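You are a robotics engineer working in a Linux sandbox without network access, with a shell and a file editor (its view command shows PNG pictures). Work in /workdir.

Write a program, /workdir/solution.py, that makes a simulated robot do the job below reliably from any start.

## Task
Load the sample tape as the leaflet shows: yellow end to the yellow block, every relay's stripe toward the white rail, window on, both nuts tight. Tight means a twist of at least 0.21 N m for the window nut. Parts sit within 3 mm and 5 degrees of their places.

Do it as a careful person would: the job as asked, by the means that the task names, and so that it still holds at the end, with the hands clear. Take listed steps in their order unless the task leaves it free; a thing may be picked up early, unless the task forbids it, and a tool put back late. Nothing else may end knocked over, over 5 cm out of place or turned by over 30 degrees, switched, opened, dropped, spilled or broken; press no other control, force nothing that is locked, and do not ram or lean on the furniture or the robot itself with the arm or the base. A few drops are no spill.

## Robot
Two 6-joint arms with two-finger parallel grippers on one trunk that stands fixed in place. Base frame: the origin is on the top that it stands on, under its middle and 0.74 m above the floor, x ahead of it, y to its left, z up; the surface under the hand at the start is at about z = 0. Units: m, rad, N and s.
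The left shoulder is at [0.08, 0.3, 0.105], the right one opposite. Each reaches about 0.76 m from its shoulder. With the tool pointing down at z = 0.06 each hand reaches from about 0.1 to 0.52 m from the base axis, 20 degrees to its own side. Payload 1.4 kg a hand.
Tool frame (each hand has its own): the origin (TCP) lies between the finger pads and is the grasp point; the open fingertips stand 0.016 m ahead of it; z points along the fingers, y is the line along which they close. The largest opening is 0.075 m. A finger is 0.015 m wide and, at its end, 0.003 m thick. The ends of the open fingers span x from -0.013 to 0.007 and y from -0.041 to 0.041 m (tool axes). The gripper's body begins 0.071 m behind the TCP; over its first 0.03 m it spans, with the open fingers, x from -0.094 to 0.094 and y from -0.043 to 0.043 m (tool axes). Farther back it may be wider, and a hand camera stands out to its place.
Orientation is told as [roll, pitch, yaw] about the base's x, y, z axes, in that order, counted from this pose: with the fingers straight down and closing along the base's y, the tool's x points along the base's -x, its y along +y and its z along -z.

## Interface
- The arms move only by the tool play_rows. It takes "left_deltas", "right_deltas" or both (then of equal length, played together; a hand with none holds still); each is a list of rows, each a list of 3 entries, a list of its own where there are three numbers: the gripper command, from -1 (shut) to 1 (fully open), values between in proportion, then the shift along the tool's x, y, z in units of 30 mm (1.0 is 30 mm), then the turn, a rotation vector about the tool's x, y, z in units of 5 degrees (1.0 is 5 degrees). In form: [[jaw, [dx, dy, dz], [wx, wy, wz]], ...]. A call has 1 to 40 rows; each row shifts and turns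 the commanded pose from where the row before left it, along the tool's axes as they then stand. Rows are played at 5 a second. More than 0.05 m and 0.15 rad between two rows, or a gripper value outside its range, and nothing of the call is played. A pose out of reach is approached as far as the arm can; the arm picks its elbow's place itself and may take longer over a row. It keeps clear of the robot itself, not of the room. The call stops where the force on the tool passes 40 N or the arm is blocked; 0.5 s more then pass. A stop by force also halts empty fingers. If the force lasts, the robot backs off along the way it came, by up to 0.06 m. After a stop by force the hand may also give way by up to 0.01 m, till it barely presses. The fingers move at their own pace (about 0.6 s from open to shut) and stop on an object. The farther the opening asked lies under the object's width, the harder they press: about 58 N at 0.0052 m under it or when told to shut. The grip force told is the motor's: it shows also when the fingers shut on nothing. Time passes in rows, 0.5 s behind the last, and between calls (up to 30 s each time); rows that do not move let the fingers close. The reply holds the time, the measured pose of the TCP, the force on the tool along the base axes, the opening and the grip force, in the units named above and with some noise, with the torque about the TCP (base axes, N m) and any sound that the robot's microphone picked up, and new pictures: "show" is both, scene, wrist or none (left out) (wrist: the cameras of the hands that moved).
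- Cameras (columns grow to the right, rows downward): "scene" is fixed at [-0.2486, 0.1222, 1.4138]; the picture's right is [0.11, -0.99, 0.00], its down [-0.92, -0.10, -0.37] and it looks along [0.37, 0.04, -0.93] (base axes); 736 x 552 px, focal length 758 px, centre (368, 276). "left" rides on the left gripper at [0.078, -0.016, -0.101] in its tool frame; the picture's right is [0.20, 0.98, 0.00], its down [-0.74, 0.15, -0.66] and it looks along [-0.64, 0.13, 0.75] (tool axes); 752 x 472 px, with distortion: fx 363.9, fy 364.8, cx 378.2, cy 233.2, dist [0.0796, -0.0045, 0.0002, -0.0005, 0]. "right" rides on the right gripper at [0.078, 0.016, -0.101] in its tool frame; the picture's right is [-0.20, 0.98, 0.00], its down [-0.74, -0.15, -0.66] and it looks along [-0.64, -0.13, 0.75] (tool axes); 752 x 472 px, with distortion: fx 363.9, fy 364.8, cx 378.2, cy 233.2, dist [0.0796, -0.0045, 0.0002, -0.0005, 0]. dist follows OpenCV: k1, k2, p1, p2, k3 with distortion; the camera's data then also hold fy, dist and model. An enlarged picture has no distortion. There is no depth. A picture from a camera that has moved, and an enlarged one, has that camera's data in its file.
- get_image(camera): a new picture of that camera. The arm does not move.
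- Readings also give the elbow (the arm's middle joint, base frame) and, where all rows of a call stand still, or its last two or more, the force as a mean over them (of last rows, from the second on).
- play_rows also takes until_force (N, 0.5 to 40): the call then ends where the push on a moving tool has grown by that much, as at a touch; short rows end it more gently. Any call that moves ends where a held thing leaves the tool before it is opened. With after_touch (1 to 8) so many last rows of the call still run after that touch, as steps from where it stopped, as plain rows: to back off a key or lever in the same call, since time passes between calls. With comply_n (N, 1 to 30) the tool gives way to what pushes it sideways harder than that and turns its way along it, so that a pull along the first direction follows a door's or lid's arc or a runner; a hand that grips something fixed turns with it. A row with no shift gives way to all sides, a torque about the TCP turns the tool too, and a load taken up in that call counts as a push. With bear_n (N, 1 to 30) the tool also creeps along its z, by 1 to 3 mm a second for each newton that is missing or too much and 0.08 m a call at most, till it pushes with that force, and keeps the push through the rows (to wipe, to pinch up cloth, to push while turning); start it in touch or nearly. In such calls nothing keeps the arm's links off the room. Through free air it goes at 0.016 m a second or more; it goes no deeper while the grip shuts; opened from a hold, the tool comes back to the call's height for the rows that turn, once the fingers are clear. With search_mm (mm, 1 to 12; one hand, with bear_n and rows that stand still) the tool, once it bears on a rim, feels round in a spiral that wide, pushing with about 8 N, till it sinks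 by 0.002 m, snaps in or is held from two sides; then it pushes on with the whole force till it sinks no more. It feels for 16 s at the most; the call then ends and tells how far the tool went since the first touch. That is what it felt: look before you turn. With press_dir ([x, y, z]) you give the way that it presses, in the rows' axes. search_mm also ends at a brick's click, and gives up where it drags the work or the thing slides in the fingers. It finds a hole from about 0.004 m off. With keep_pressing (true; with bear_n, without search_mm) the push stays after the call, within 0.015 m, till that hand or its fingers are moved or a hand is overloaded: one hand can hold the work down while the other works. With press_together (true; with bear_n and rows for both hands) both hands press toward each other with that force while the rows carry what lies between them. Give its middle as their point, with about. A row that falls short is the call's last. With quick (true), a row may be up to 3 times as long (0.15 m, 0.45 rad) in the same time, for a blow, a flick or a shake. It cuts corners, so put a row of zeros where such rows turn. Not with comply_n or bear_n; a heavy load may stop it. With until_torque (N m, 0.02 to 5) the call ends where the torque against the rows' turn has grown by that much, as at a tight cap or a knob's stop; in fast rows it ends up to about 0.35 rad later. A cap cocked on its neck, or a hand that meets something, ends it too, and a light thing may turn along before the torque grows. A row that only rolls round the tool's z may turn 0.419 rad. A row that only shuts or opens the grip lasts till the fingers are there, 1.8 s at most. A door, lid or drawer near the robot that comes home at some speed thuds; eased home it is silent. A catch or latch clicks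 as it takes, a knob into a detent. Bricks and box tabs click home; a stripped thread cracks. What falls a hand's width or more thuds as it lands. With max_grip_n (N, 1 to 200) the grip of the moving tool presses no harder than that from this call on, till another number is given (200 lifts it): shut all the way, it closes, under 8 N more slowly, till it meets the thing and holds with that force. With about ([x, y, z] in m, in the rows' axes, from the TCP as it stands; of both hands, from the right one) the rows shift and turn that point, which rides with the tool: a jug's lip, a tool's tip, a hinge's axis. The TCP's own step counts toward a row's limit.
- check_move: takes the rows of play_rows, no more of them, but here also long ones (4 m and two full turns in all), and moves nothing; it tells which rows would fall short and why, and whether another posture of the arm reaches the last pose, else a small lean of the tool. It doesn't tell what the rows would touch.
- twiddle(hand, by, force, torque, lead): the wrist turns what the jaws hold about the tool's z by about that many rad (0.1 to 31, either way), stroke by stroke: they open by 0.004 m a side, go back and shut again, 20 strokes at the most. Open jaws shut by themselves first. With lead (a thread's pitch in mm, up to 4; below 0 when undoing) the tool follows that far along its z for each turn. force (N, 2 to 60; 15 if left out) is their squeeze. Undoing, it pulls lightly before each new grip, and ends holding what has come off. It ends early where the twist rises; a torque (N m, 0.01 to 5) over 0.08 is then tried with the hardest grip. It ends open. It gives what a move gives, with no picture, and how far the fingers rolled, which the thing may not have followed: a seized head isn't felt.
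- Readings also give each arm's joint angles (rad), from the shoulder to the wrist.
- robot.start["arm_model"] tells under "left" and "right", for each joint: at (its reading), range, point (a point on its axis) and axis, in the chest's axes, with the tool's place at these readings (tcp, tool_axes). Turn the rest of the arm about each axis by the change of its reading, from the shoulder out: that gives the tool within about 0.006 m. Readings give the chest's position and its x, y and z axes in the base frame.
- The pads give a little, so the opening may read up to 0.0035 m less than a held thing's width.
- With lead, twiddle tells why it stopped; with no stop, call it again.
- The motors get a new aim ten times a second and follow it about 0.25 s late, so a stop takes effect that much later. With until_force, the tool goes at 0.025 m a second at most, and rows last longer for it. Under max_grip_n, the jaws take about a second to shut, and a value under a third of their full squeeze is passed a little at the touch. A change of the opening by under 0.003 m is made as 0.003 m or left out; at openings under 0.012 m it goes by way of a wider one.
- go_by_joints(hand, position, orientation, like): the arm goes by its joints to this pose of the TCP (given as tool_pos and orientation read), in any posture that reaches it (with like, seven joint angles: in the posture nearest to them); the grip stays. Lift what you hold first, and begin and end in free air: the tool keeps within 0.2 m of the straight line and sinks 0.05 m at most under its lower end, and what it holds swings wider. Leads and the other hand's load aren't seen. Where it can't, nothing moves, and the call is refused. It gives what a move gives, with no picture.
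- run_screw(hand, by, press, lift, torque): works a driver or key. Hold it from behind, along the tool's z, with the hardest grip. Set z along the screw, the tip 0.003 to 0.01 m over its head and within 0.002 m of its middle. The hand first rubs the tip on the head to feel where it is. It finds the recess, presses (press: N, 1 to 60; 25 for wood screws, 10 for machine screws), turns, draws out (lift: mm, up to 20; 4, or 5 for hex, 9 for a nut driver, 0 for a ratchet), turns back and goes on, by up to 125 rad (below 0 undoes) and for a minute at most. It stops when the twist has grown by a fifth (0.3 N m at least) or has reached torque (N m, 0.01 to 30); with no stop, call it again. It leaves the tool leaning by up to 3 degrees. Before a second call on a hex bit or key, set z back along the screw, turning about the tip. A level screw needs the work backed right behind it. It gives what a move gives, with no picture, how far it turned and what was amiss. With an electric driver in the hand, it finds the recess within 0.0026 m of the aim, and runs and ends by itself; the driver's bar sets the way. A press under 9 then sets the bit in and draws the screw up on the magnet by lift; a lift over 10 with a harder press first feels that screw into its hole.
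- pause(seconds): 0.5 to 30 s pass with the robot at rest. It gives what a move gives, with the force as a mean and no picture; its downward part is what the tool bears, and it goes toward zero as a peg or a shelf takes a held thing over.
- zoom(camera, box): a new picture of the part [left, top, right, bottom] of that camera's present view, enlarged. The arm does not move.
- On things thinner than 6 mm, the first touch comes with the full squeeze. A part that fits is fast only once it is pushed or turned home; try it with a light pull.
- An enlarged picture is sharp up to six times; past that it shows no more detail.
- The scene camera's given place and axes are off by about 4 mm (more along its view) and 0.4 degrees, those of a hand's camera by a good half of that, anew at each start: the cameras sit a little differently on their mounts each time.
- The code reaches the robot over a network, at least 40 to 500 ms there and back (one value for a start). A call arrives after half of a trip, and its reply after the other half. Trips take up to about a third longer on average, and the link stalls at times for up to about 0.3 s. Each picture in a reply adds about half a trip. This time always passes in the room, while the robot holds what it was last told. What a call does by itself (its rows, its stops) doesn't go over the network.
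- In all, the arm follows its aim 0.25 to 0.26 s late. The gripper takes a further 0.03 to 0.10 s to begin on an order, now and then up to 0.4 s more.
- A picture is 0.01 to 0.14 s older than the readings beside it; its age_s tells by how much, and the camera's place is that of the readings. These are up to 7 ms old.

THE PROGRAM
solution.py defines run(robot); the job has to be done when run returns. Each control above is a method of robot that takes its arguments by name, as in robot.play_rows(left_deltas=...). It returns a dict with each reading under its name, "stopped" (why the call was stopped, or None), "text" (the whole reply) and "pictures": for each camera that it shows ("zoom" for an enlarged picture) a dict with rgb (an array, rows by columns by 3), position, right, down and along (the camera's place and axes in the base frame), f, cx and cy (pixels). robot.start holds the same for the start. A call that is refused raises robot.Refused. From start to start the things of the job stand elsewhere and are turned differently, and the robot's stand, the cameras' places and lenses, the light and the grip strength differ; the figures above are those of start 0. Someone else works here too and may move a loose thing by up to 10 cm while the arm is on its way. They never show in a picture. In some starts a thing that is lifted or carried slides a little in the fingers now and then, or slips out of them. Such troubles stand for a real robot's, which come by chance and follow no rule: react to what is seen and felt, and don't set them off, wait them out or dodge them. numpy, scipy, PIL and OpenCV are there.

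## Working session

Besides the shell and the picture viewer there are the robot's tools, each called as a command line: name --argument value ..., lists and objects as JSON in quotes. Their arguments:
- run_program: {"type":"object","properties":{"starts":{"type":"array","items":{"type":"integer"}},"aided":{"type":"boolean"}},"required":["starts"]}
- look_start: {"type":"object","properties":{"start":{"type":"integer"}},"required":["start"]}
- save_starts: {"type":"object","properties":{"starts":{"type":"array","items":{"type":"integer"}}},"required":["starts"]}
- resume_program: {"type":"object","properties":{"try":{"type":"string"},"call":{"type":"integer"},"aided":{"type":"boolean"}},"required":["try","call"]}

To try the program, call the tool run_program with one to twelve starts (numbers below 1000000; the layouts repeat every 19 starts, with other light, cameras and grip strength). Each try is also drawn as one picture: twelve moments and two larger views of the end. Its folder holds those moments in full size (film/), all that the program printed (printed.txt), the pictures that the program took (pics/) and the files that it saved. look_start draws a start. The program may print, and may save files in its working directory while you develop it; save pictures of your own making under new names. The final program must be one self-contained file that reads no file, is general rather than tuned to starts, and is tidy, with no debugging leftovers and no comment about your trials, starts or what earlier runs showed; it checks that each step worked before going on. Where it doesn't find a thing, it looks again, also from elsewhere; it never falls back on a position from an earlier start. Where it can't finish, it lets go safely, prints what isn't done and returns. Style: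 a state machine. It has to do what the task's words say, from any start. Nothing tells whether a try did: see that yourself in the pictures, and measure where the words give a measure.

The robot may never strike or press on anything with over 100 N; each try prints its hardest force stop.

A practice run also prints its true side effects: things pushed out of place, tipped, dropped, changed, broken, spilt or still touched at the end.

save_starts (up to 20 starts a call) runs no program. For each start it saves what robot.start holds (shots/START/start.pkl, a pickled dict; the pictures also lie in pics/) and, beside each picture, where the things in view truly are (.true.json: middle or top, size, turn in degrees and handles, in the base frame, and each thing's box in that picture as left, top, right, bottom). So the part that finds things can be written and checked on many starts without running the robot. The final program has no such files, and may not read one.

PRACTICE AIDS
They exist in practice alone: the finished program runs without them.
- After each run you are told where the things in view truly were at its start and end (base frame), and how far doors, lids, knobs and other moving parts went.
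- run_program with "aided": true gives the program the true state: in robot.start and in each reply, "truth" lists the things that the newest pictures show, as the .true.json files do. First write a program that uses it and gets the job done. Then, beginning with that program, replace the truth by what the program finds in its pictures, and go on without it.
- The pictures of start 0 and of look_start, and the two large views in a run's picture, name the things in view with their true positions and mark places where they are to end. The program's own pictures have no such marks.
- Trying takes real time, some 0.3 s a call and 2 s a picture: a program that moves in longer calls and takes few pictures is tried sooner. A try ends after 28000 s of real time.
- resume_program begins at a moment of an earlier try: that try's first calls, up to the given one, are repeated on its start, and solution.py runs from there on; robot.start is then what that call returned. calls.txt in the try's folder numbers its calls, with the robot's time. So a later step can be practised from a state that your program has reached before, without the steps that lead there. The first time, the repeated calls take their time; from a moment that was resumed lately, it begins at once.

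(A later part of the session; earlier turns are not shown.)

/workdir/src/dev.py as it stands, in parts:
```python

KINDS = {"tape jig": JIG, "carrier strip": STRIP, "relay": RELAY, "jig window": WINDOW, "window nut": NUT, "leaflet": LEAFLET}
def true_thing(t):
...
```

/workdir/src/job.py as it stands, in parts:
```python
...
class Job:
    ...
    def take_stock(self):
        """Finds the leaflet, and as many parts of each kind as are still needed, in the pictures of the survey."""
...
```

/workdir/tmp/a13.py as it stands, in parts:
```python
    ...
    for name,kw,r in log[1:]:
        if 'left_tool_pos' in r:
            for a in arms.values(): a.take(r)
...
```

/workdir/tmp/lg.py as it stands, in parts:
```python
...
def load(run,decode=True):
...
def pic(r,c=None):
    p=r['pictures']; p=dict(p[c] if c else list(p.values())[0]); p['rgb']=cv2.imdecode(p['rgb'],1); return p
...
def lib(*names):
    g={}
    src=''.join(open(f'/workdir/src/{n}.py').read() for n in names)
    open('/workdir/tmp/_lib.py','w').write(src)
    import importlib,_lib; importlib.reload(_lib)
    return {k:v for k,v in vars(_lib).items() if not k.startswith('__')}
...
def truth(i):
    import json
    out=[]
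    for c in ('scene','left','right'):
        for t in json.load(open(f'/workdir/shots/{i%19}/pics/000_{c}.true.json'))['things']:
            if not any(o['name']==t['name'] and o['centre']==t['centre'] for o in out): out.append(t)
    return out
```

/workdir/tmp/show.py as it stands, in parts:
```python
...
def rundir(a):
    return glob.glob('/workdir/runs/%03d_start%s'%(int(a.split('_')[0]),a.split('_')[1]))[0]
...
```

```bash
cd /workdir; sed -n 1,250p src/job.py
```

```text
# ---------------------------------------------------------------- the job

PATIENCE = 80                      # states that one step of the leaflet may take
WORK_RADIUS = 0.68                 # about the jig, where parts are looked for
TOUCH = 3.0                        # N
SNUG, TIGHT, ENOUGH = 0.2, 0.45, 0.3   # N m as read at the wrist, whose friction adds up to 0.09 to the nut's twist


class Job:
    """The state machine: each state is a method that returns the next one."""

    def __init__(self, robot):
        self.robot, self.room = robot, Room()
        self.arms = [Arm(robot, side, self.room) for side in ("left", "right")]
        self.jig = Thing(JIG, np.eye(4))
        self.seats = leaflet_steps(self.jig)
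        self.arm = self.seat = self.thing = self.plan = None
        self.patience, self.mishaps, self.spoiled, self.eyes = PATIENCE, 0, [], []
        self.surveys, self.pictures, self.sightings = 0, [], []

    def run(self, state):
        while state and self.patience:
            self.patience -= 1
            LOG("state", name=state.__name__)
            try:
                state = state()
            except Trouble as trouble:
                LOG("trouble", text=str(trouble))
                print("Trying again after this:", trouble)
                state = self.recover
        self.retire()

    # ---- helpers

    def use(self, arm):
        """One arm works at a time while the other is parked."""
        for other in self.arms:
            if other is not arm and self.arm in (None, other):
                other.travel(PARKED)
        self.arm = arm

    def loose(self, kind):
        seated = [seat.thing for seat in self.seats]
        return [thing for thing in self.room.things if thing.kind is kind and thing not in seated]

    def beside(self, thing):
        """The things near a thing that may hide parts of it."""
        return [other for other in self.room.things[1:] if other is not thing
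                and length(other.place - thing.place) < (other.kind.size + thing.kind.size) / 2 + 0.04]

    def view(self, place, distances):
        """Brings a hand's camera to a clear view of a place, from another side than lately."""
        arms = sorted(self.arms, key=lambda arm: length(place - arm.kin.base) - 0.1 * (arm is self.arm))
        for arm in [self.arm] if self.arm.held else arms:
            arm.jaw = 0.0 if arm.held else FULL_OPENING
            T, q, flat = arm.viewpoints(place, distances)
            if len(q):
                eyes = carry(T, arm.mount[:3, 3])
                cost = 2 * np.abs(flat - 27 * DEG) + 0.4 * np.abs(q - arm.q).max(1) + 4 * length(eyes - place)
                best = np.argmin(cost + sum(np.exp(-length(eyes - eye) / 0.06) for eye in self.eyes[-4:]))
                self.eyes.append(eyes[best])
                self.use(arm)
                return arm.travel(q[best])
        raise Trouble("there is no clear view of %s" % place.round(2))

    def view_thing(self):
        self.view(self.thing.place, (0.19, 0.23, 0.28) if self.thing.kind.small else (0.26, 0.33))

    def close_up(self):
        if self.arm.held:
            self.thing.pose = self.arm.pose @ self.arm.in_hand
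        return self.arm.look(self.thing.place, 0.09 if self.thing.kind.small else 0.3)

    def feel(self, picture):
        """Finds how the held thing sits in the fingers, where it may have slid or swung."""
        arm, thing = self.arm, self.thing
        options = dict(others=self.beside(thing), lit=False, slack=(3 * MM, MM, 3 * MM, DEG, 3 * DEG, DEG), axes=arm.in_hand[:3, :3])
        guesses = picture.tool @ spin(EY, DEG * np.array([0, -5, 5, -11, 11, -18, 18]), PAD) @ arm.in_hand
        fit = refine(picture, thing.kind, guesses[0], 1.5, **options)
        if fit.score < 0.88 * thing.score:
            fit = best_fit(picture, thing.kind, [fit.pose] + [slid(picture, thing.kind, guess, 8) for guess in guesses], 3, **options)
        LOG("fit", kind=thing.kind.tag, pose=fit.pose, score=fit.score, step="held", off=twist(inverse(picture.tool) @ fit.pose @ self.plan.grip), others=[(o.kind.tag, o.pose) for o in self.beside(thing)])
        if fit.score < thing.kind.belief - 0.1:
            raise Trouble("the %s is not seen in the fingers" % thing.kind.name)
        thing.pose, thing.score, arm.in_hand = fit.pose, fit.score, inverse(picture.tool) @ fit.pose

    def let_go(self):
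        arm = self.arm
        self.thing.pose = arm.pose @ arm.in_hand
        arm.fingers(arm.opening + 0.012)
        arm.held = None
        arm.rise()

    def place_jig(self, pose):
        """Moves the jig, and what is seated in it, to where it was seen."""
        for seat in self.seats:
            if seat.thing:
                seat.thing.pose = pose @ inverse(self.jig.pose) @ seat.thing.pose
        self.jig.pose = pose

    def find_jig(self):
        """Finds the jig, and the strip if a relay is to go into it, in the camera's whole view. False if it is not there."""
        picture, jig, others = self.arm.look(), self.jig, self.beside(self.jig)
        flat = shift(jig.place * [1, 1, 0]) @ spin(EZ, heading(jig.pose))
        guesses = [flat] + [slid(picture, jig.kind, flat @ spin(EZ, a * DEG), 11, others) for a in (0, -2, 2)]
        fit = best_fit(picture, jig.kind, guesses, 4, others, slack=(5 * MM, 5 * MM, 1.5 * MM, 0.3 * DEG, 0.3 * DEG, 2 * DEG))
        LOG("fit", kind=jig.kind.tag, pose=fit.pose, score=fit.score, step="wide", others=[(o.kind.tag, o.pose) for o in others])
        if fit.score > jig.kind.belief:
            self.place_jig(fit.pose)
            self.find_pockets(picture, MM)
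        return fit.score > jig.kind.belief

    def find_pockets(self, picture, play):
        """Finds where the strip lies within the play that the jig gives it."""
        if self.thing.kind is RELAY:
            strip = self.seat.base
            slack = (play, play, 0.1 * MM, 0.05 * DEG, 0.05 * DEG, play / 0.15)
            fit = refine(picture, STRIP, strip.pose, 2 * play / MM, [self.thing], slack=slack)
            LOG("fit", kind="STRIP", pose=fit.pose, score=fit.score, step="pockets", off=twist(inverse(self.jig.pose) @ fit.pose), others=[("RELAY", self.thing.pose)])
            if fit.score > 0.3:
                strip.thing.pose = fit.pose

    def over(self, height):
        """The tool's pose that has the held thing so high over its seat."""
        return self.seat.poses(height)[self.plan.twin] @ inverse(self.arm.in_hand)

    def sight(self, anchor):
        """Finds the held thing and its seat in one picture; returns how high over its place the thing's foot is at most."""
        picture = self.close_up()
        self.feel(picture)
        kind, others, slack = self.jig.kind, self.beside(self.jig), np.array([0.7 * MM, 0.7 * MM, 0.2 * MM, 0.06 * DEG, 0.06 * DEG, 0.2 * DEG])
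        near = refine(picture, kind, anchor, 2, others, slack=slack)
        far = refine(picture, kind, slid(picture, kind, anchor, 9, others), 2, others, slack=3 * slack)
        fit = far if far.score > near.score + 0.05 else near
        LOG("fit", kind=kind.tag, pose=fit.pose, score=fit.score, step="site", off=twist(inverse(anchor) @ fit.pose), others=[(o.kind.tag, o.pose) for o in others])
        self.place_jig(fit.pose)
        self.find_pockets(picture, 0.5 * MM)
        LOG("miss", off=twist(inverse(self.seat.poses()[self.plan.twin]) @ self.thing.pose))
        return self.seat.misfit(self.thing.pose)[1]

    # ---- states: looking over the table

    def survey(self):
        """Sweeps each hand's camera over the table and finds the jig in the pictures."""
        jig, body, calibrated = self.jig, self.room.things[:1], self.jig in self.room.things
        self.surveys, self.pictures, self.sightings, self.thing, self.plan = self.surveys + 1, [], [], None, None
        for arm in self.arms:
            self.use(arm)
            arm.jaw = FULL_OPENING
            for sweep in SWEEPS - DEG * np.array([(self.surveys - 1) % 3 * 8, 0, 0, 0, 0, 0]):
                pictures = [arm.travel(q) or arm.look() for q in sweep]
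                if not calibrated and len(self.pictures) % SWEEPS[..., 0].size == 0:
                    arm.find_mount(pictures)
                for _, guess in hunt(pictures, jig.kind, 0, body, 1):
                    self.sightings += filter(None, (sighting(picture, jig.kind, guess, body) for picture in pictures))
                self.pictures += pictures
        if len(self.sightings) < 2:
            raise Trouble("the jig is not in sight")
        best = max(self.sightings, key=lambda fit: fit.score * fit.count).pose
        self.place_jig(shift(best[:3, 3] * [1, 1, 0]) @ spin(EZ, heading(best)))
        return self.take_stock if calibrated else self.gauge

    def gauge(self):
        """Finds how far each arm's readings are off, by looking at the jig from postures that differ as much as possible."""
        jig, room = self.jig, self.room
        self.recalibrate()
        room.things[1:] = [jig] + find_leaflet(self.pictures, room.things[:1])
        for arm in self.arms[::-1]:
            self.use(arm)
            _, q, flat = arm.viewpoints(jig.place + 0.03 * EZ, (0.22, 0.3, 0.4))
            used = [SWEEPS[0, 0]]
            for _ in range(min(len(q), 6)):
                novelty = np.min([length((q - other) * [1, 1, 1, 1.5, 1.5, 0.6]) for other in used], 0)
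                used.append(q[np.argmax(novelty - 3 * np.maximum(flat - 50 * DEG, 0))])
                arm.travel(used[-1])
                self.sightings += filter(None, [sighting(arm.look(), jig.kind, jig.pose, room.things[:1])])
                calibrate(self.arms, self.sightings, jig)
        self.recalibrate()
        return self.take_stock

    def recalibrate(self):
        calibrate(self.arms, self.sightings, self.jig)
        for picture in self.pictures:
            picture.arm.register(picture)

    def take_stock(self):
        """Finds the leaflet, and as many parts of each kind as are still needed, in the pictures of the survey."""
        room, seated = self.room, [seat.thing for seat in self.seats]
        room.things[2:] = [thing for thing in room.things if thing in seated] + find_leaflet(self.pictures, room.things[:2])
        for kind in (STRIP, WINDOW, RELAY, NUT):
            needed = sum(seat.kind is kind and not seat.thing for seat in self.seats)
            if needed:
                room.things += find_parts(self.pictures, kind, room, self.jig.place, WORK_RADIUS)[:needed]
        self.pictures, self.sightings = [], []
        return self.choose

    def search(self):
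        """Looks round the place where a thing is missed, and gives it up if that has not helped before."""
        thing, room, pictures = self.thing, self.room, []
        thing.doubts += 1
        room.things.remove(thing)
        if thing.doubts > 2:
            room.blanks.append(thing.place)
            return self.choose
        for _ in range(3):
            self.view(thing.place, (0.3, 0.36))
            pictures.append(self.arm.look())
        for found in find_parts(pictures, thing.kind, room, thing.place, 0.2)[:1]:
            thing.pose = found.pose
            room.things.append(thing)
            return self.inspect
        return self.choose

    def seek_jig(self):
        """Looks round the place where the jig is missed."""
        jig, others = self.jig, [thing for thing in self.room.things if thing.kind in (BODY, LEAFLET)]
        for _ in range(4):
            self.view(jig.place + 0.03 * EZ, (0.3, 0.36))
            picture = self.arm.look()
            for fit in filter(None, (sighting(picture, jig.kind, guess, others) for _, guess in hunt([picture], jig.kind, 0, others, 2))):
                LOG("fit", kind=jig.kind.tag, pose=fit.pose, score=fit.score, step="seek", others=[])
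                self.place_jig(fit.pose)
                return self.bring if self.arm.held else self.choose
        raise Trouble("the jig is not where it was")

    # ---- states: fetching a part

    def choose(self):
        """Takes up the leaflet's next step, with the part that is nearest to the jig."""
        seat = next((seat for seat in self.seats if not seat.done), None)
        if seat is not self.seat:
            self.seat, self.patience, self.mishaps = seat, PATIENCE, 0
        if not seat:
            return None
        self.plan, self.spoiled = None, []
        self.thing = seat.thing or min(self.loose(seat.kind), key=lambda thing: length(thing.place - self.jig.place), default=None)
        return self.check if seat.thing else self.inspect if self.thing else self.survey

    def inspect(self):
        thing = self.thing
        self.view_thing()
        fit = recognise(self.close_up(), thing, self.beside(thing))
        LOG("fit", kind=thing.kind.tag, pose=fit.pose, score=fit.score, step="inspect", others=[(o.kind.tag, o.pose) for o in self.beside(thing)])
        if fit.score < thing.kind.belief:
            return self.search
        thing.pose, thing.doubts = fit.pose, 0
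        if self.seat.holds(fit.pose) and apart(fit.pose, self.seat.poses()[0])[1] < 20 * DEG:
            self.seat.thing = thing
```

```bash
cd /workdir; sed -n 250,470p src/job.py
```

```text
            self.seat.thing = thing
            return self.check
        return self.approach

    def approach(self):
        """Plans a grip, brings the hand before the thing and makes sure that it is still there."""
        thing = self.thing
        self.plan = plan = Plan(self.arms, thing, self.seat, self.spoiled)
        LOG("plan", side=plan.arm.side, choice=plan.choice, cost=plan.cost, rest=plan.rest)
        if np.isinf(plan.cost):
            raise Trouble("no hand can take the %s" % thing.kind.name)
        self.use(plan.arm)
        plan.arm.jaw = plan.width + FINGER_ROOM
        plan.arm.travel(thing.pose @ plan.grip @ BACK_OFF)
        fit = recognise(self.close_up(), thing, self.beside(thing))
        LOG("fit", kind=thing.kind.tag, pose=fit.pose, score=fit.score, step="approach", others=[(o.kind.tag, o.pose) for o in self.beside(thing)])
        if fit.score < thing.kind.belief:
            self.spoiled.append(plan.choice)
            return self.inspect
        pose = min(fit.pose @ thing.kind.twins, key=lambda twin: apart(twin, thing.pose)[1])
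        distance, angle = apart(pose, thing.pose)
        thing.pose = pose
        return self.grasp if distance < 0.012 and angle < 17 * DEG else self.approach

    def grasp(self):
        arm, thing, kind = self.arm, self.thing, self.thing.kind
        goal = thing.pose @ self.plan.grip
        arm.glide(goal @ shift(-0.018 * EZ))
        most = arm.push + 3 * TOUCH
        for back in (0.009, 0.003, 0, 0, 0):
            arm.follow(goal @ shift(-back * EZ))
            miss = arm.miss(goal)
            LOG("step", off=np.r_[miss[:3], 0, 0, miss[3]], push=arm.push)
            if arm.push > most:
                raise Trouble("the fingers meet something at the %s" % kind.name)
            if not back and length(miss[:2]) < 1.5 * MM and miss[2] > -MM:
                break
        arm.fingers(0.0, max_grip_n=kind.force)
        arm.in_hand = inverse(arm.pose) @ thing.pose
        LOG("closed", opening=arm.opening, width=self.plan.width, off=twist(arm.in_hand @ self.plan.grip))
        if not -0.005 < arm.opening - self.plan.width < 0.003:
            raise Trouble("the %s is not between the fingers" % kind.name)
        arm.held, arm.in_hand[1, 3], thing.score = thing, 0, np.inf
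        arm.rise()
        self.feel(self.close_up())
        return self.bring if self.plan.rest is None else self.set_down

    def set_down(self):
        """Puts the thing down on the table, to take it anew."""
        arm = self.arm
        goal = self.plan.rest @ self.plan.grip
        goal[2, 3] -= self.thing.kind.foot(goal @ arm.in_hand)
        arm.travel(LIFT @ goal)
        arm.glide(shift(0.016 * EZ) @ goal)
        arm.sink(shift(-0.005 * EZ) @ goal, arm.push + TOUCH)
        self.let_go()
        self.thing.pose, self.plan, self.spoiled = levelled(self.thing.pose), None, []
        return self.inspect

    # ---- states: seating a part

    def bring(self):
        """Carries the thing to the jig, and looks at that from beside the seat, where the thing does not hide it."""
        arm, across = self.arm, self.jig.pose[:3, 1]
        above = self.over(max(self.seat.entry + 0.015, 0.07 - self.thing.kind.foot(self.seat.poses()[0])))
        across = across * np.sign(across @ rotate(above, arm.mount[:3, 3]))
        views = shift(np.outer((-0.05, 0.07, -0.03, 0), across)) @ above
        views = views[np.isfinite(arm.strain(views)) & (arm.spare(views) > 0.005)]
        if not len(views):
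            raise Trouble("this grip does not reach the place of %s" % self.seat.name)
        arm.travel(views[0])
        self.feel(self.close_up())
        return self.insert if self.find_jig() else self.seek_jig

    def insert(self):
        """Lowers the thing through the rim of its seat, rubbing it in if it catches there, and on as far as the fingers go."""
        arm, seat, anchor, size = self.arm, self.seat, self.jig.pose, self.thing.kind.size
        for _ in range(4):
            if np.isinf(arm.strain(self.over(seat.entry))):
                break
            arm.glide(self.over(seat.entry + 0.022))
            arm.glide(self.over(seat.entry + 0.012))
            most = arm.push + TOUCH
            arm.sink(self.over(seat.entry + 0.005), most + TOUCH)
            most = (most + arm.push + TOUCH) / 2
            self.sight(anchor)
            arm.sink(self.over(seat.entry + 0.0015), most, size)
            for radius in (4 * MM, 6 * MM, 8 * MM):
                if arm.sink(self.over(seat.entry - 0.005), most):
                    break
                LOG("rub", radius=radius)
                arm.rub(radius)
            if self.sight(anchor) < seat.entry - 0.002:
                heights = seat.release + np.arange(0, 0.008, 0.0005)
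                tips = carry(np.array([self.over(height) for height in heights])[:, None], hand_points(arm.opening)[0])
                arm.sink(self.over(heights[np.argmax(self.room.gap(tips, [self.thing]).min(1) > 0.5 * MM)]), most)
                LOG("miss", off=twist(inverse(self.seat.poses()[self.plan.twin]) @ arm.pose @ arm.in_hand))
                self.let_go()
                seat.thing, self.thing.pose = self.thing, seat.poses()[self.plan.twin]
                return self.check
        raise Trouble("%s does not go into its place" % seat.name)

    def check(self):
        """Looks whether the thing sits as it should; if not, it counts as loose again."""
        seat, thing = self.seat, self.seat.thing
        self.thing, kind = thing, thing.kind
        for _ in range(3):
            self.view_thing()
            if not self.find_jig():
                return self.seek_jig
            picture, others = self.close_up(), self.beside(thing)
            guesses = [seat.poses(height)[0] for height in ((0, 0.004, 0.008) if kind is NUT else (0,))]
            fit = best_fit(picture, kind, guesses, 2.5, others, slack=[3 * MM] * 3 + [DEG, DEG, 3 * DEG])
            right_way = kind is not STRIP or kind.shape.colouring(picture, fit.pose, others).get((WARM, 1), 0) > 0.3
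            LOG("fit", kind=kind.tag, pose=fit.pose, score=fit.score, step="check", off=twist(inverse(seat.poses()[0]) @ fit.pose), right_way=right_way, others=[(o.kind.tag, o.pose) for o in others])
            if fit.score > kind.belief and seat.holds(fit.pose) and right_way:
                if kind is NUT and not (seat.tight and seat.misfit(fit.pose)[1] < 0.005):
                    return self.tighten
                if seat.whole:
                    self.jig.kind = seat.whole
                    self.room.things.remove(thing)
                seat.done = True
                return self.choose
        seat.thing, seat.tight = None, False
        raise Trouble("%s does not sit in its place" % seat.name)

    def stroke(self, arm):
        """The tool's poses for the longest clockwise turn that an arm can give the nut."""
        arm.jaw = NUT.widths[0] + FINGER_ROOM
        poses = self.seat.poses(-0.002)[0] @ spin(EZ, np.arange(90) * -8 * DEG) @ frame(TOOL_DOWN) @ shift(-TIP[2] * EZ)
        fine = (arm.strain(poses) < 0.5) & (arm.strain(LIFT @ poses) < 0.55) & (arm.spare(poses, self.thing) > 0.003)
        return poses[max(np.split(np.arange(len(poses)), np.flatnonzero(~fine)), key=len)[1:]]

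    def pull(self):
        """Turns the gripped nut on in small steps till it is tight or the fingers slide round it; returns the twist reached."""
        arm, twists = self.arm, [0, 0]
        while len(twists) < 16 and np.mean(twists[-2:]) <= TIGHT:
            arm.play([arm.aim @ spin(EZ, 2 * DEG)])
            twists.append(arm.twist)
        LOG("pull", twists=np.round(twists[2:], 2).tolist())
        return np.convolve(twists, [0.5, 0.5]).max()

    def tighten(self):
        """Turns the nut down in strokes until the twist rises, then on in small steps to its full twist."""
        arm, stroke = max(((arm, self.stroke(arm)) for arm in self.arms), key=lambda pair: len(pair[1]) + 8 * (pair[0] is self.arm))
        if len(stroke) < 6:
            raise Trouble("no hand can turn %s" % self.seat.name)
        self.use(arm)
        self.plan, aims, wide = None, arm.kin.tool(arm.joints(stroke)), arm.jaw
        arm.travel(LIFT @ stroke[0])
        snug, pulls = False, []
        for left in range(500 // len(stroke), -1, -1):
            arm.glide(stroke[0])
            arm.follow(stroke[0])
            arm.fingers(0.0, max_grip_n=200)
            LOG("stroke", left=left, opening=arm.opening, off=np.r_[arm.miss(stroke[0])[:3], 0, 0, 0], n=len(stroke))
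            if abs(arm.opening - NUT.widths[0]) > 0.005:
                raise Trouble("the nut is not between the fingers")
            if snug or not left:
                pulls.append(self.pull())
                snug = pulls[-1] > ENOUGH
            else:
                snug = not arm.play(aims, until_torque=SNUG)
            arm.fingers(wide)
            self.seat.tight = max(pulls, default=0) > ENOUGH
            if self.seat.tight and (max(pulls) > TIGHT or len(pulls) > 2):
                break
            here = np.argmin(length(arm.joints(stroke) - arm.q))
            arm.play(aims[here::-1][::2], quick=True)
        arm.rise()
        return self.check

    # ---- states: when something is amiss

    def recover(self):
        """Takes the hand out of the way, puts down what it still holds, and has the step taken up again."""
        arm = self.arm
        self.mishaps += 1
        if arm.held and arm.opening > self.plan.width / 2:
            return self.put_aside
        arm.fingers(min(max(arm.jaw, arm.opening + 0.012), FULL_OPENING))
        if arm.held:
            self.thing.pose = levelled(arm.pose @ arm.in_hand)
            self.thing.pose[2, 3] -= self.thing.kind.foot(self.thing.pose)
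        lost, arm.held = arm.held, None
        if arm.pose[2, 3] < 0.11:
            arm.rise()
        if self.plan:
            self.spoiled.append(self.plan.choice)
        if not self.thing or self.mishaps % 3 == 0:
            return self.survey
        if not self.seat.thing and self.thing not in self.room.things:
            return self.choose
        return self.check if self.seat.thing else self.search if lost else self.inspect

    def put_aside(self):
        arm, (_, yaw, pitch) = self.arm, self.plan.choice
        if arm.pose[2, 3] < 0.11:
            arm.rise()
        rests = resting_poses(self.arms, self.thing)
        costs = efforts(arm, self.thing, rests)[:, yaw, pitch] + lean(rests)
        if not np.isfinite(costs).any():
            raise Trouble("there is no room to put the %s down" % self.thing.kind.name)
        self.plan.rest = rests[np.argmin(costs)]
        return self.set_down

    def retire(self):
        """Puts down what is still held, takes the hands clear and tells what is not done."""
        with suppress(Trouble):
            if self.arm.held:
                self.put_aside()()
        with suppress(Trouble):
            self.arm.fingers(FULL_OPENING)
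            self.arm.travel(PARKED)
        undone = [seat.name for seat in self.seats if not seat.done]
        print("Not done: " + ", ".join(undone) + "." if undone else "The tape is loaded, the window is on and both nuts are tight.")
```

```bash
cd /workdir/tmp; ls -t | head -40; cat ds.py; echo ------; cat h5.py; echo ------; cat show.py; echo -----; cat lg.py; ls ../runs; df -h /workdir | tail -1; free -m; nproc
```

```text
a.png
_lib.py
h1b.txt
h1a.txt
h5.py
h4.py
h3.py
h1.py
h2.py
v1.py
show.py
j1.txt
j1.py
tr.py
b.png
resume.py
t.png
p1.py
a14.py
c.png
ds.py
a13.py
a12.py
a11.py
v3.py
geo2.py
v4.py
v2.py
log.pkl
t2.py
fake.py
leaf.py
lg.py
cov.py
fing.py
a6.py
a9.py
a8b.py
a8.py
cal_reg.py
from lg import *
class R0:
    def __init__(s,start): s.start=start
def dataset(G,path):
    log=load(path); start=log[0][2]
    for c in start['pictures']: start['pictures'][c]=pic(start,c)
    room=G['Room'](); arms={s:G['Arm'](R0(start),s,room) for s in('left','right')}
    stated={s:a.mount for s,a in arms.items()}
    D=dict(arms=arms,room=room,pics=[]); last=None
    for n,kw,r in log:
        if n=='note':
            if kw['what']=='mount': arms[kw['side']].mount=kw['mount']; D['mount'+kw['side']]=kw
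            elif kw['what']=='calib': arms['left'].errors,arms['right'].errors=kw['errors']; D['calib']=kw
            elif kw['what']=='things': D['truth']=kw['seen']
            elif 'side' in kw: last=kw
        elif n=='zoom':
            P=G['Picture'](pic(r)); a=arms[last['side']]; P.arm=a; P.opening=last['opening']; P.q=a.kin.joints(P.pose@G['inverse'](stated[a.side])); P.note=last; P.tag=last['what']; D['pics'].append(P)
    for P in D['pics']: P.arm.register(P)
    return D
def shrink(G,P,k):
    Q=G['Picture'](dict(rgb=cv2.resize(P.rgb,None,fx=k,fy=k,interpolation=cv2.INTER_AREA),f=P.f*k,cx=(P.centre[0]+.5)*k,cy=(P.centre[1]+.5)*k,position=P.pose[:3,3],right=P.pose[:3,0],down=P.pose[:3,1],along=P.pose[:3,2]))
    Q.arm,Q.q,Q.opening,Q.note=P.arm,P.q,P.opening,P.note; P.arm.register(Q); return Q
------
from h1 import *
import _lib
_lib.LOG=lambda what,**kw: print('  ',what,{k:v for k,v in kw.items() if k!='pose'}) if what!='found' else None
for st in sys.argv[1:]:
    D=dataset(G,glob.glob('/workdir/runs/010_start%s'%st)[0]); T=[true_thing(t) for t in D['truth'] if t['name'] in KINDS]
    P=[p for p in D['pics'] if p.tag[:6]=='survey']; room=D['room']; print('==',st); t=time.time()
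    g=hunt(P,JIG,0,room.things,1)[0][1]; S=list(filter(None,(sighting(p,JIG,g,room.things) for p in P))); print('sightings',[round(f.score,2) for f in S],'%.0fs'%(time.time()-t))
    jig=Thing(JIG,g); calibrate(list(D['arms'].values()),S,jig); [p.arm.register(p) for p in P]
    room.things+=[jig]+find_leaflet(P,room.things); print(report(LEAFLET,[(0,room.things[-1].pose)],T,1))
    for kind,n in((STRIP,1),(WINDOW,1),(RELAY,8),(NUT,2)):
        t=time.time(); f=find_parts(P,kind,room,jig.place,.68); room.things+=f[:n]; print(kind.name,report(kind,[(x.rank,x.pose) for x in f],T,n+2),'%.0fs'%(time.time()-t))
------
"""python show.py RUNDIR [from_call [to_call]] : print the notes; module: overlays"""
from lg import *
np.set_printoptions(precision=1,suppress=True,linewidth=200,sign=' ')
GAMMA=.7
def fmt(k,v):
    if k in('off','lead'): return '%s[%s|%s]'%(k,' '.join('%.1f'%x for x in v[:3]*1000),' '.join('%.1f'%x for x in np.degrees(v[3:])))
    if isinstance(v,np.ndarray) and v.shape==(4,4): return '%s(%.0f %.0f %.0f y%.0f t%.0f)'%(k if k!='pose' else '',*(v[:3,3]*1000),np.degrees(np.arctan2(v[1,0],v[0,0])),np.degrees(np.arccos(np.clip(v[2,2],-1,1))))
    if k in('opening','width'): return '%s=%.1f'%(k,v*1000)
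    if isinstance(v,(float,np.floating)): return '%s=%.2f'%(k,v)
    if isinstance(v,tuple): return '%s=%s'%(k,tuple(int(x) for x in v))
    return str(v) if isinstance(v,str) else '%s=%s'%(k,v)
def rundir(a):
    return glob.glob('/workdir/runs/%03d_start%s'%(int(a.split('_')[0]),a.split('_')[1]))[0]
def show(run,a=0,b=10**6,calls=False):
    n=0
    for name,kw,r in load(run):
        if name not in('note','start'):
            n+=1
            if a<=n<=b and (r.get('stopped') or calls or name in('twiddle',) or 'ound' in r.get('text','')): print('   #%d'%n,name,r.get('stopped'),' | '.join(l for l in r['text'].split('\n') if not l.startswith(('left_','right_','chest','time','truth')))[:400])
        if name=='note' and a<=kw['call']<=b and kw['what'] not in ('picture','snapshot'):
            print(kw['call'],'%.0fs'%kw['time'],kw['what'] if kw['what'] not in('fit','state') else '',' '.join(fmt(k,v) for k,v in kw.items() if k not in('what','call','time','others')))
def overlays(run,calls,G,name='a',cols=3,scale=.68):
    K={n:k for n,k in G.items() if type(k).__name__=='Kind'}; K.update({k.name:k for n,k in list(K.items())[::-1]}); ims=[]; n=0; P=None
    for nm,kw,r in load(run):
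        if nm not in('note','start'):
            n+=1; P=None
            if r.get('pictures') and calls(n): P=G['Picture'](pic(r)); ims.append((255*(P.rgb/255.)**GAMMA).astype(np.uint8)); cv2.putText(ims[-1],str(n),(5,25),0,.9,(255,0,0),2); ci=0
        elif nm=='note' and P is not None:
            if kw['what']=='picture': P.pose=kw['pose']; P.tool=kw['tool']; G['hide_fingers'](P,kw['opening'])
            if kw['what']=='fit':
                oth=[type('T',(),dict(shape=K[k].shape,pose=p)) for k,p in kw.get('others',[])] or ([last] if ci and 'others' not in kw else [])
                draw(P,G['Edges'](P,K[kw['kind']].shape,kw['pose'],oth),[(255,0,255),(0,255,255),(255,255,0)][ci%3],ims[-1]); ci+=1
                last=type('T',(),dict(shape=K[kw['kind']].shape,pose=kw['pose']))
    sheet(ims,name,cols,scale)
if __name__=='__main__':
    if sys.argv[1]=='-p':
        G=lib('kin','vis','parts','hand','rec'); s=sys.argv[3]
        want=(lambda n:int(s.split('-')[0])<=n<=int(s.split('-')[1])) if '-' in s else (lambda n:n in map(int,s.split(',')))
        overlays(rundir(sys.argv[2]),want,G,'a',*[f(x) for f,x in zip((int,float),sys.argv[4:])])
    else: show(rundir(sys.argv[1]),*map(int,sys.argv[2:]))
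-----
import pickle,cv2,numpy as np,glob,sys
sys.path.insert(0,'/workdir/src')
def load(run,decode=True):
    if isinstance(run,int): run=glob.glob(f'/workdir/runs/{run:03d}_*')[0]
    out=[]
    with open(run+'/log.pkl','rb') as f:
        while True:
            try: e=pickle.load(f)
            except Exception: break
            out.append(e)
    return out
def pic(r,c=None):
    p=r['pictures']; p=dict(p[c] if c else list(p.values())[0]); p['rgb']=cv2.imdecode(p['rgb'],1); return p
def tagged(log):
    d={};t=None
    for n,kw,r in log:
        if n=='note': t=kw['what']; d[t]=[]
        elif n in('get_image','zoom') and t: d[t].append(pic(r))
    return d
def sheet(ims,name,cols=2,scale=1):
    ims=[i[:,:,::-1] for i in ims]
    H=max(i.shape[0] for i in ims);W=max(i.shape[1] for i in ims)
    ims=[cv2.copyMakeBorder(i,0,H-i.shape[0],0,W-i.shape[1],0) for i in ims]
    while len(ims)%cols: ims.append(ims[0]*0)
    s=np.vstack([np.hstack(ims[i:i+cols]) for i in range(0,len(ims),cols)])
    if scale!=1: s=cv2.resize(s,None,fx=scale,fy=scale,interpolation=cv2.INTER_AREA)
    cv2.imwrite('/workdir/tmp/'+name+'.png',s)
def lib(*names):
    g={}
    src=''.join(open(f'/workdir/src/{n}.py').read() for n in names)
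    open('/workdir/tmp/_lib.py','w').write(src)
    import importlib,_lib; importlib.reload(_lib)
    return {k:v for k,v in vars(_lib).items() if not k.startswith('__')}
def draw(P,edges,col=(255,0,255),im=None):
    im=P.rgb.copy() if im is None else im
    for p in edges.pixels: cv2.circle(im,tuple(np.round(p*16).astype(int)),10,col,-1,cv2.LINE_AA,4)
    return im
def truth(i):
    import json
    out=[]
    for c in ('scene','left','right'):
        for t in json.load(open(f'/workdir/shots/{i%19}/pics/000_{c}.true.json'))['things']:
            if not any(o['name']==t['name'] and o['centre']==t['centre'] for o in out): out.append(t)
    return out
002_start1
003_start2
004_start2
005_start5
006_start12
007_start1
007_start15
007_start6
008_start12
009_start12
010_start0
010_start10
010_start12
010_start15
010_start3
010_start5
011_start0
011_start10
011_start12
012_start0
012_start10
012_start12
012_start2
013_start0
013_start10
013_start12
013_start2
014_start0
014_start12
014_start2
015_start0
015_start10
015_start12
015_start2
016_start0
017_start0
017_start10
017_start12
017_start2
017_start3
017_start5
018_start0
018_start1
018_start10
018_start11
018_start12
018_start15
018_start17
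018_start3
018_start4
018_start6
018_start7
018_start9
/dev/vda        252G  4.5G   77G   6% /
               total        used        free      shared  buff/cache   available
Mem:            3984         350        3228          13         631        3634
Swap:              0           0           0
2
```

```bash
cd /workdir/tmp; cat > replay.py <<'EOF'
"""Replays the pictures of a logged run through survey/gauge/take_stock. python replay.py 18_11"""
from lg import *
import time,resource
from show import rundir
class Replay:
    class Refused(Exception): pass
    def __init__(s,run,limit=40):
        s.shots=[]; last=None
        with open(run+'/log.pkl','rb') as f:
            while len(s.shots)<limit:
                try: n,kw,r=pickle.load(f)
                except Exception: break
                if n=='start':
                    s.start=r
                    for c in r['pictures']: r['pictures'][c]=pic(r,c)
                elif n=='zoom': s.shots.append((last,r))
                elif n!='note' and 'left_tool_pos' in r: last=r
        s.k=0
    def play_rows(s,**kw): return dict(s.shots[min(s.k,len(s.shots)-1)][0],stopped=None,text='')
    go_by_joints=play_rows
    def zoom(s,**kw):
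        r=s.shots[s.k][1]; s.k+=1; return dict(r,pictures=dict(zoom=pic(r)))
def mem(): return resource.getrusage(resource.RUSAGE_SELF).ru_maxrss//1024
def report(G,things,st):
    T=truth(st); out=[]
    names={'strip':'carrier strip','window':'jig window','relay':'relay','nut':'window nut'}
    for t in things:
        c=[np.array(x['centre']) for x in T if x['name']==names.get(t.kind.name)]
        if c: out.append('%s%s:%.0f(%.2f)'%('' ,t.kind.name[0],1000*min(np.linalg.norm((x-t.place)[:2]) for x in c),getattr(t,'rank',0)))
    return ' '.join(out)
if __name__=='__main__':
    G=lib('kin','vis','parts','hand','rec','arm','plan','hunt','job'); import _lib
    t0=time.process_time()
    def LOG(what,**kw):
        if what in('found','leaflet') and '-v' in sys.argv: print('  ',what,kw.get('kind',''),'%.0fs %dMB'%(time.process_time()-t0,mem()),[t[0] for t in kw.get('things',[])])
    _lib.LOG=LOG
    for a in sys.argv[1:]:
        if a[0]=='-': continue
        t0=time.process_time(); print(a,'start %dMB'%mem())
        job=G['Job'](Replay(rundir(a))); state=job.survey
        while state!=job.choose:
            name=state.__name__; state=state(); print('  ',name,'%.0fs %dMB'%(time.process_time()-t0,mem()))
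        print(report(G,job.room.things,int(a.split('_')[1])))
EOF
python replay.py 18_11 -v; for s in 0 1 10 12 15 17 4 6 7 9; do python - <<EOF
from lg import *
L=load('/workdir/runs/018_start$s'); print($s,sum(n=='zoom' for n,_,_ in L),[kw['name'] for n,kw,_ in L if n=='note' and kw['what']=='state'][-3:], [kw['what'] for n,kw,_ in L if n=='note'][-1])
EOF
done
```

```text
18_11 start 116MB
   survey 18s 594MB
   leaflet  27s 594MB []
   gauge 40s 594MB
   leaflet  49s 702MB []
   found strip 61s 702MB [np.float64(1.38), np.float64(0.98), np.float64(0.75), np.float64(0.66)]
   found window 73s 702MB [np.float64(1.97), np.float64(1.51), np.float64(1.47), np.float64(1.17)]
   found relay 98s 702MB [np.float64(1.2), np.float64(1.17), np.float64(1.13), np.float64(1.12), np.float64(1.09), np.float64(1.08), np.float64(1.06), np.float64(0.88), np.float64(0.39), np.float64(0.34), np.float64(0.2)]
   found nut 128s 702MB [np.float64(1.45), np.float64(1.36), np.float64(0.92), np.float64(0.91)]
   take_stock 128s 702MB
s:28(1.38) w:34(1.97) r:4(1.20) r:4(1.17) r:6(1.13) r:22(1.12) r:9(1.09) r:14(1.08) r:16(1.06) r:14(0.88) n:17(1.45) n:20(1.36)
0 14 ['survey'] picture
1 24 ['survey', 'gauge'] calibrate
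10 24 ['survey', 'gauge'] calibrate
12 12 ['survey'] picture
15 24 ['survey'] picture
17 24 ['survey', 'gauge'] snapshot
4 24 ['survey', 'gauge'] calibrate
6 14 ['survey'] picture
7 24 ['survey', 'gauge'] calibrate
9 24 ['survey'] picture
```

```bash
cd /workdir; cp -r src old/src_ctx5; cd tmp; python - <<'EOF'
from lg import *
L=load('/workdir/runs/018_start11')
print(sum(n not in('note','start') for n,_,_ in L), sum(n=='zoom' for n,_,_ in L), L[-1][1].get('time'))
print({pic(r)['rgb'].shape for n,_,r in L[:600] if n=='zoom'})
t=[r for n,_,r in L if n=='zoom'][40]; print(t['truth'][:3])
EOF
python -m cProfile -s tottime replay.py 18_11 | head -40
```

```text
978 233 None
{(472, 752, 3)}
[{'name': 'tape jig', 'centre': [0.298, 0.231, 0.029], 'size': [0.276, 0.09, 0.059], 'yaw': -86.0, 'tilt': 0, 'foot_top_z': [0.0, 0.059]}, {'name': 'carrier strip', 'centre': [0.349, 0.233, 0.085], 'size': [0.212, 0.044, 0.021], 'yaw': -85.0, 'tilt': 1, 'foot_top_z': [0.073, 0.097]}, {'name': 'relay', 'centre': [0.196, 0.347, 0.009], 'size': [0.016, 0.024, 0.018], 'yaw': -27.0, 'tilt': 0, 'foot_top_z': [0.0, 0.018]}]
18_11 start 120MB
   survey 20s 600MB
   gauge 47s 603MB
   take_stock 146s 711MB
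s:28(1.38) w:34(1.97) r:4(1.20) r:4(1.17) r:6(1.13) r:22(1.12) r:9(1.09) r:14(1.08) r:16(1.06) r:14(0.88) n:17(1.45) n:20(1.36)
         41218115 function calls (41164428 primitive calls) in 117.567 seconds

   Ordered by: internal time

   ncalls  tottime  percall  cumtime  percall filename:lineno(function)
   123156   20.575    0.000   36.945    0.000 _lib.py:340(covers)
     1809   15.557    0.009   15.672    0.009 _lib.py:180(<genexpr>)
  1864361   10.390    0.000   10.390    0.000 {method 'reduce' of 'numpy.ufunc' objects}
       10   10.291    1.029   37.207    3.721 _lib.py:1167(hunt)
   207867    6.181    0.000    6.181    0.000 {built-in method numpy._core._multiarray_umath.c_einsum}
     3335    4.329    0.001    7.524    0.002 _lib.py:401(slide)
    36873    3.190    0.000    3.190    0.000 {remap}
   182657    2.801    0.000    8.773    0.000 numeric.py:1556(cross)
   580801    2.479    0.000    7.575    0.000 _linalg.py:2623(norm)
    11961    2.447    0.000    8.220    0.001 _lib.py:383(match)
  1139014    2.206    0.000    3.436    0.000 numeric.py:1420(normalize_axis_tuple)
     1807    1.757    0.001   52.174    0.029 _lib.py:419(__init__)
    53315    1.736    0.000    1.736    0.000 _lib.py:216(pixels)
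   565893    1.499    0.000    5.573    0.000 numeric.py:1482(moveaxis)
   367560    1.362    0.000    6.104    0.000 _lib.py:64(carry)
    47844    1.196    0.000    3.876    0.000 _lib.py:386(<genexpr>)
    14354    1.091    0.000    3.173    0.000 _lib.py:73(twist)
    68130    1.034    0.000    1.448    0.000 _index_tricks_impl.py:344(__getitem__)
       10    1.033    0.103   26.508    2.651 _lib.py:1153(top_view)
    15870    1.004    0.000    8.690    0.001 _lib.py:352(visible)
     2993    1.003    0.000    1.018    0.000 _arraypad_impl.py:85(_pad_simple)
    17922    0.969    0.000    2.210    0.000 _lib.py:231(shows)
    15870    0.845    0.000   38.912    0.002 _lib.py:373(__init__)
    18541    0.663    0.000    1.278    0.000 numeric.py:2373(isclose)
   102391    0.649    0.000    3.556    0.000 _lib.py:25(dot)
    17754    0.630    0.000   37.092    0.002 _lib.py:236(sees)
  2439361    0.628    0.000    0.628    0.000 {built-in method numpy.asarray}
   184855    0.581    0.000    2.780    0.000 _lib.py:68(inverse)
4794938/4793624    0.530    0.000    0.530    0.000 {built-in method builtins.len}
    53771    0.499    0.000    0.713    0.000 _methods.py:98(_clip)
```

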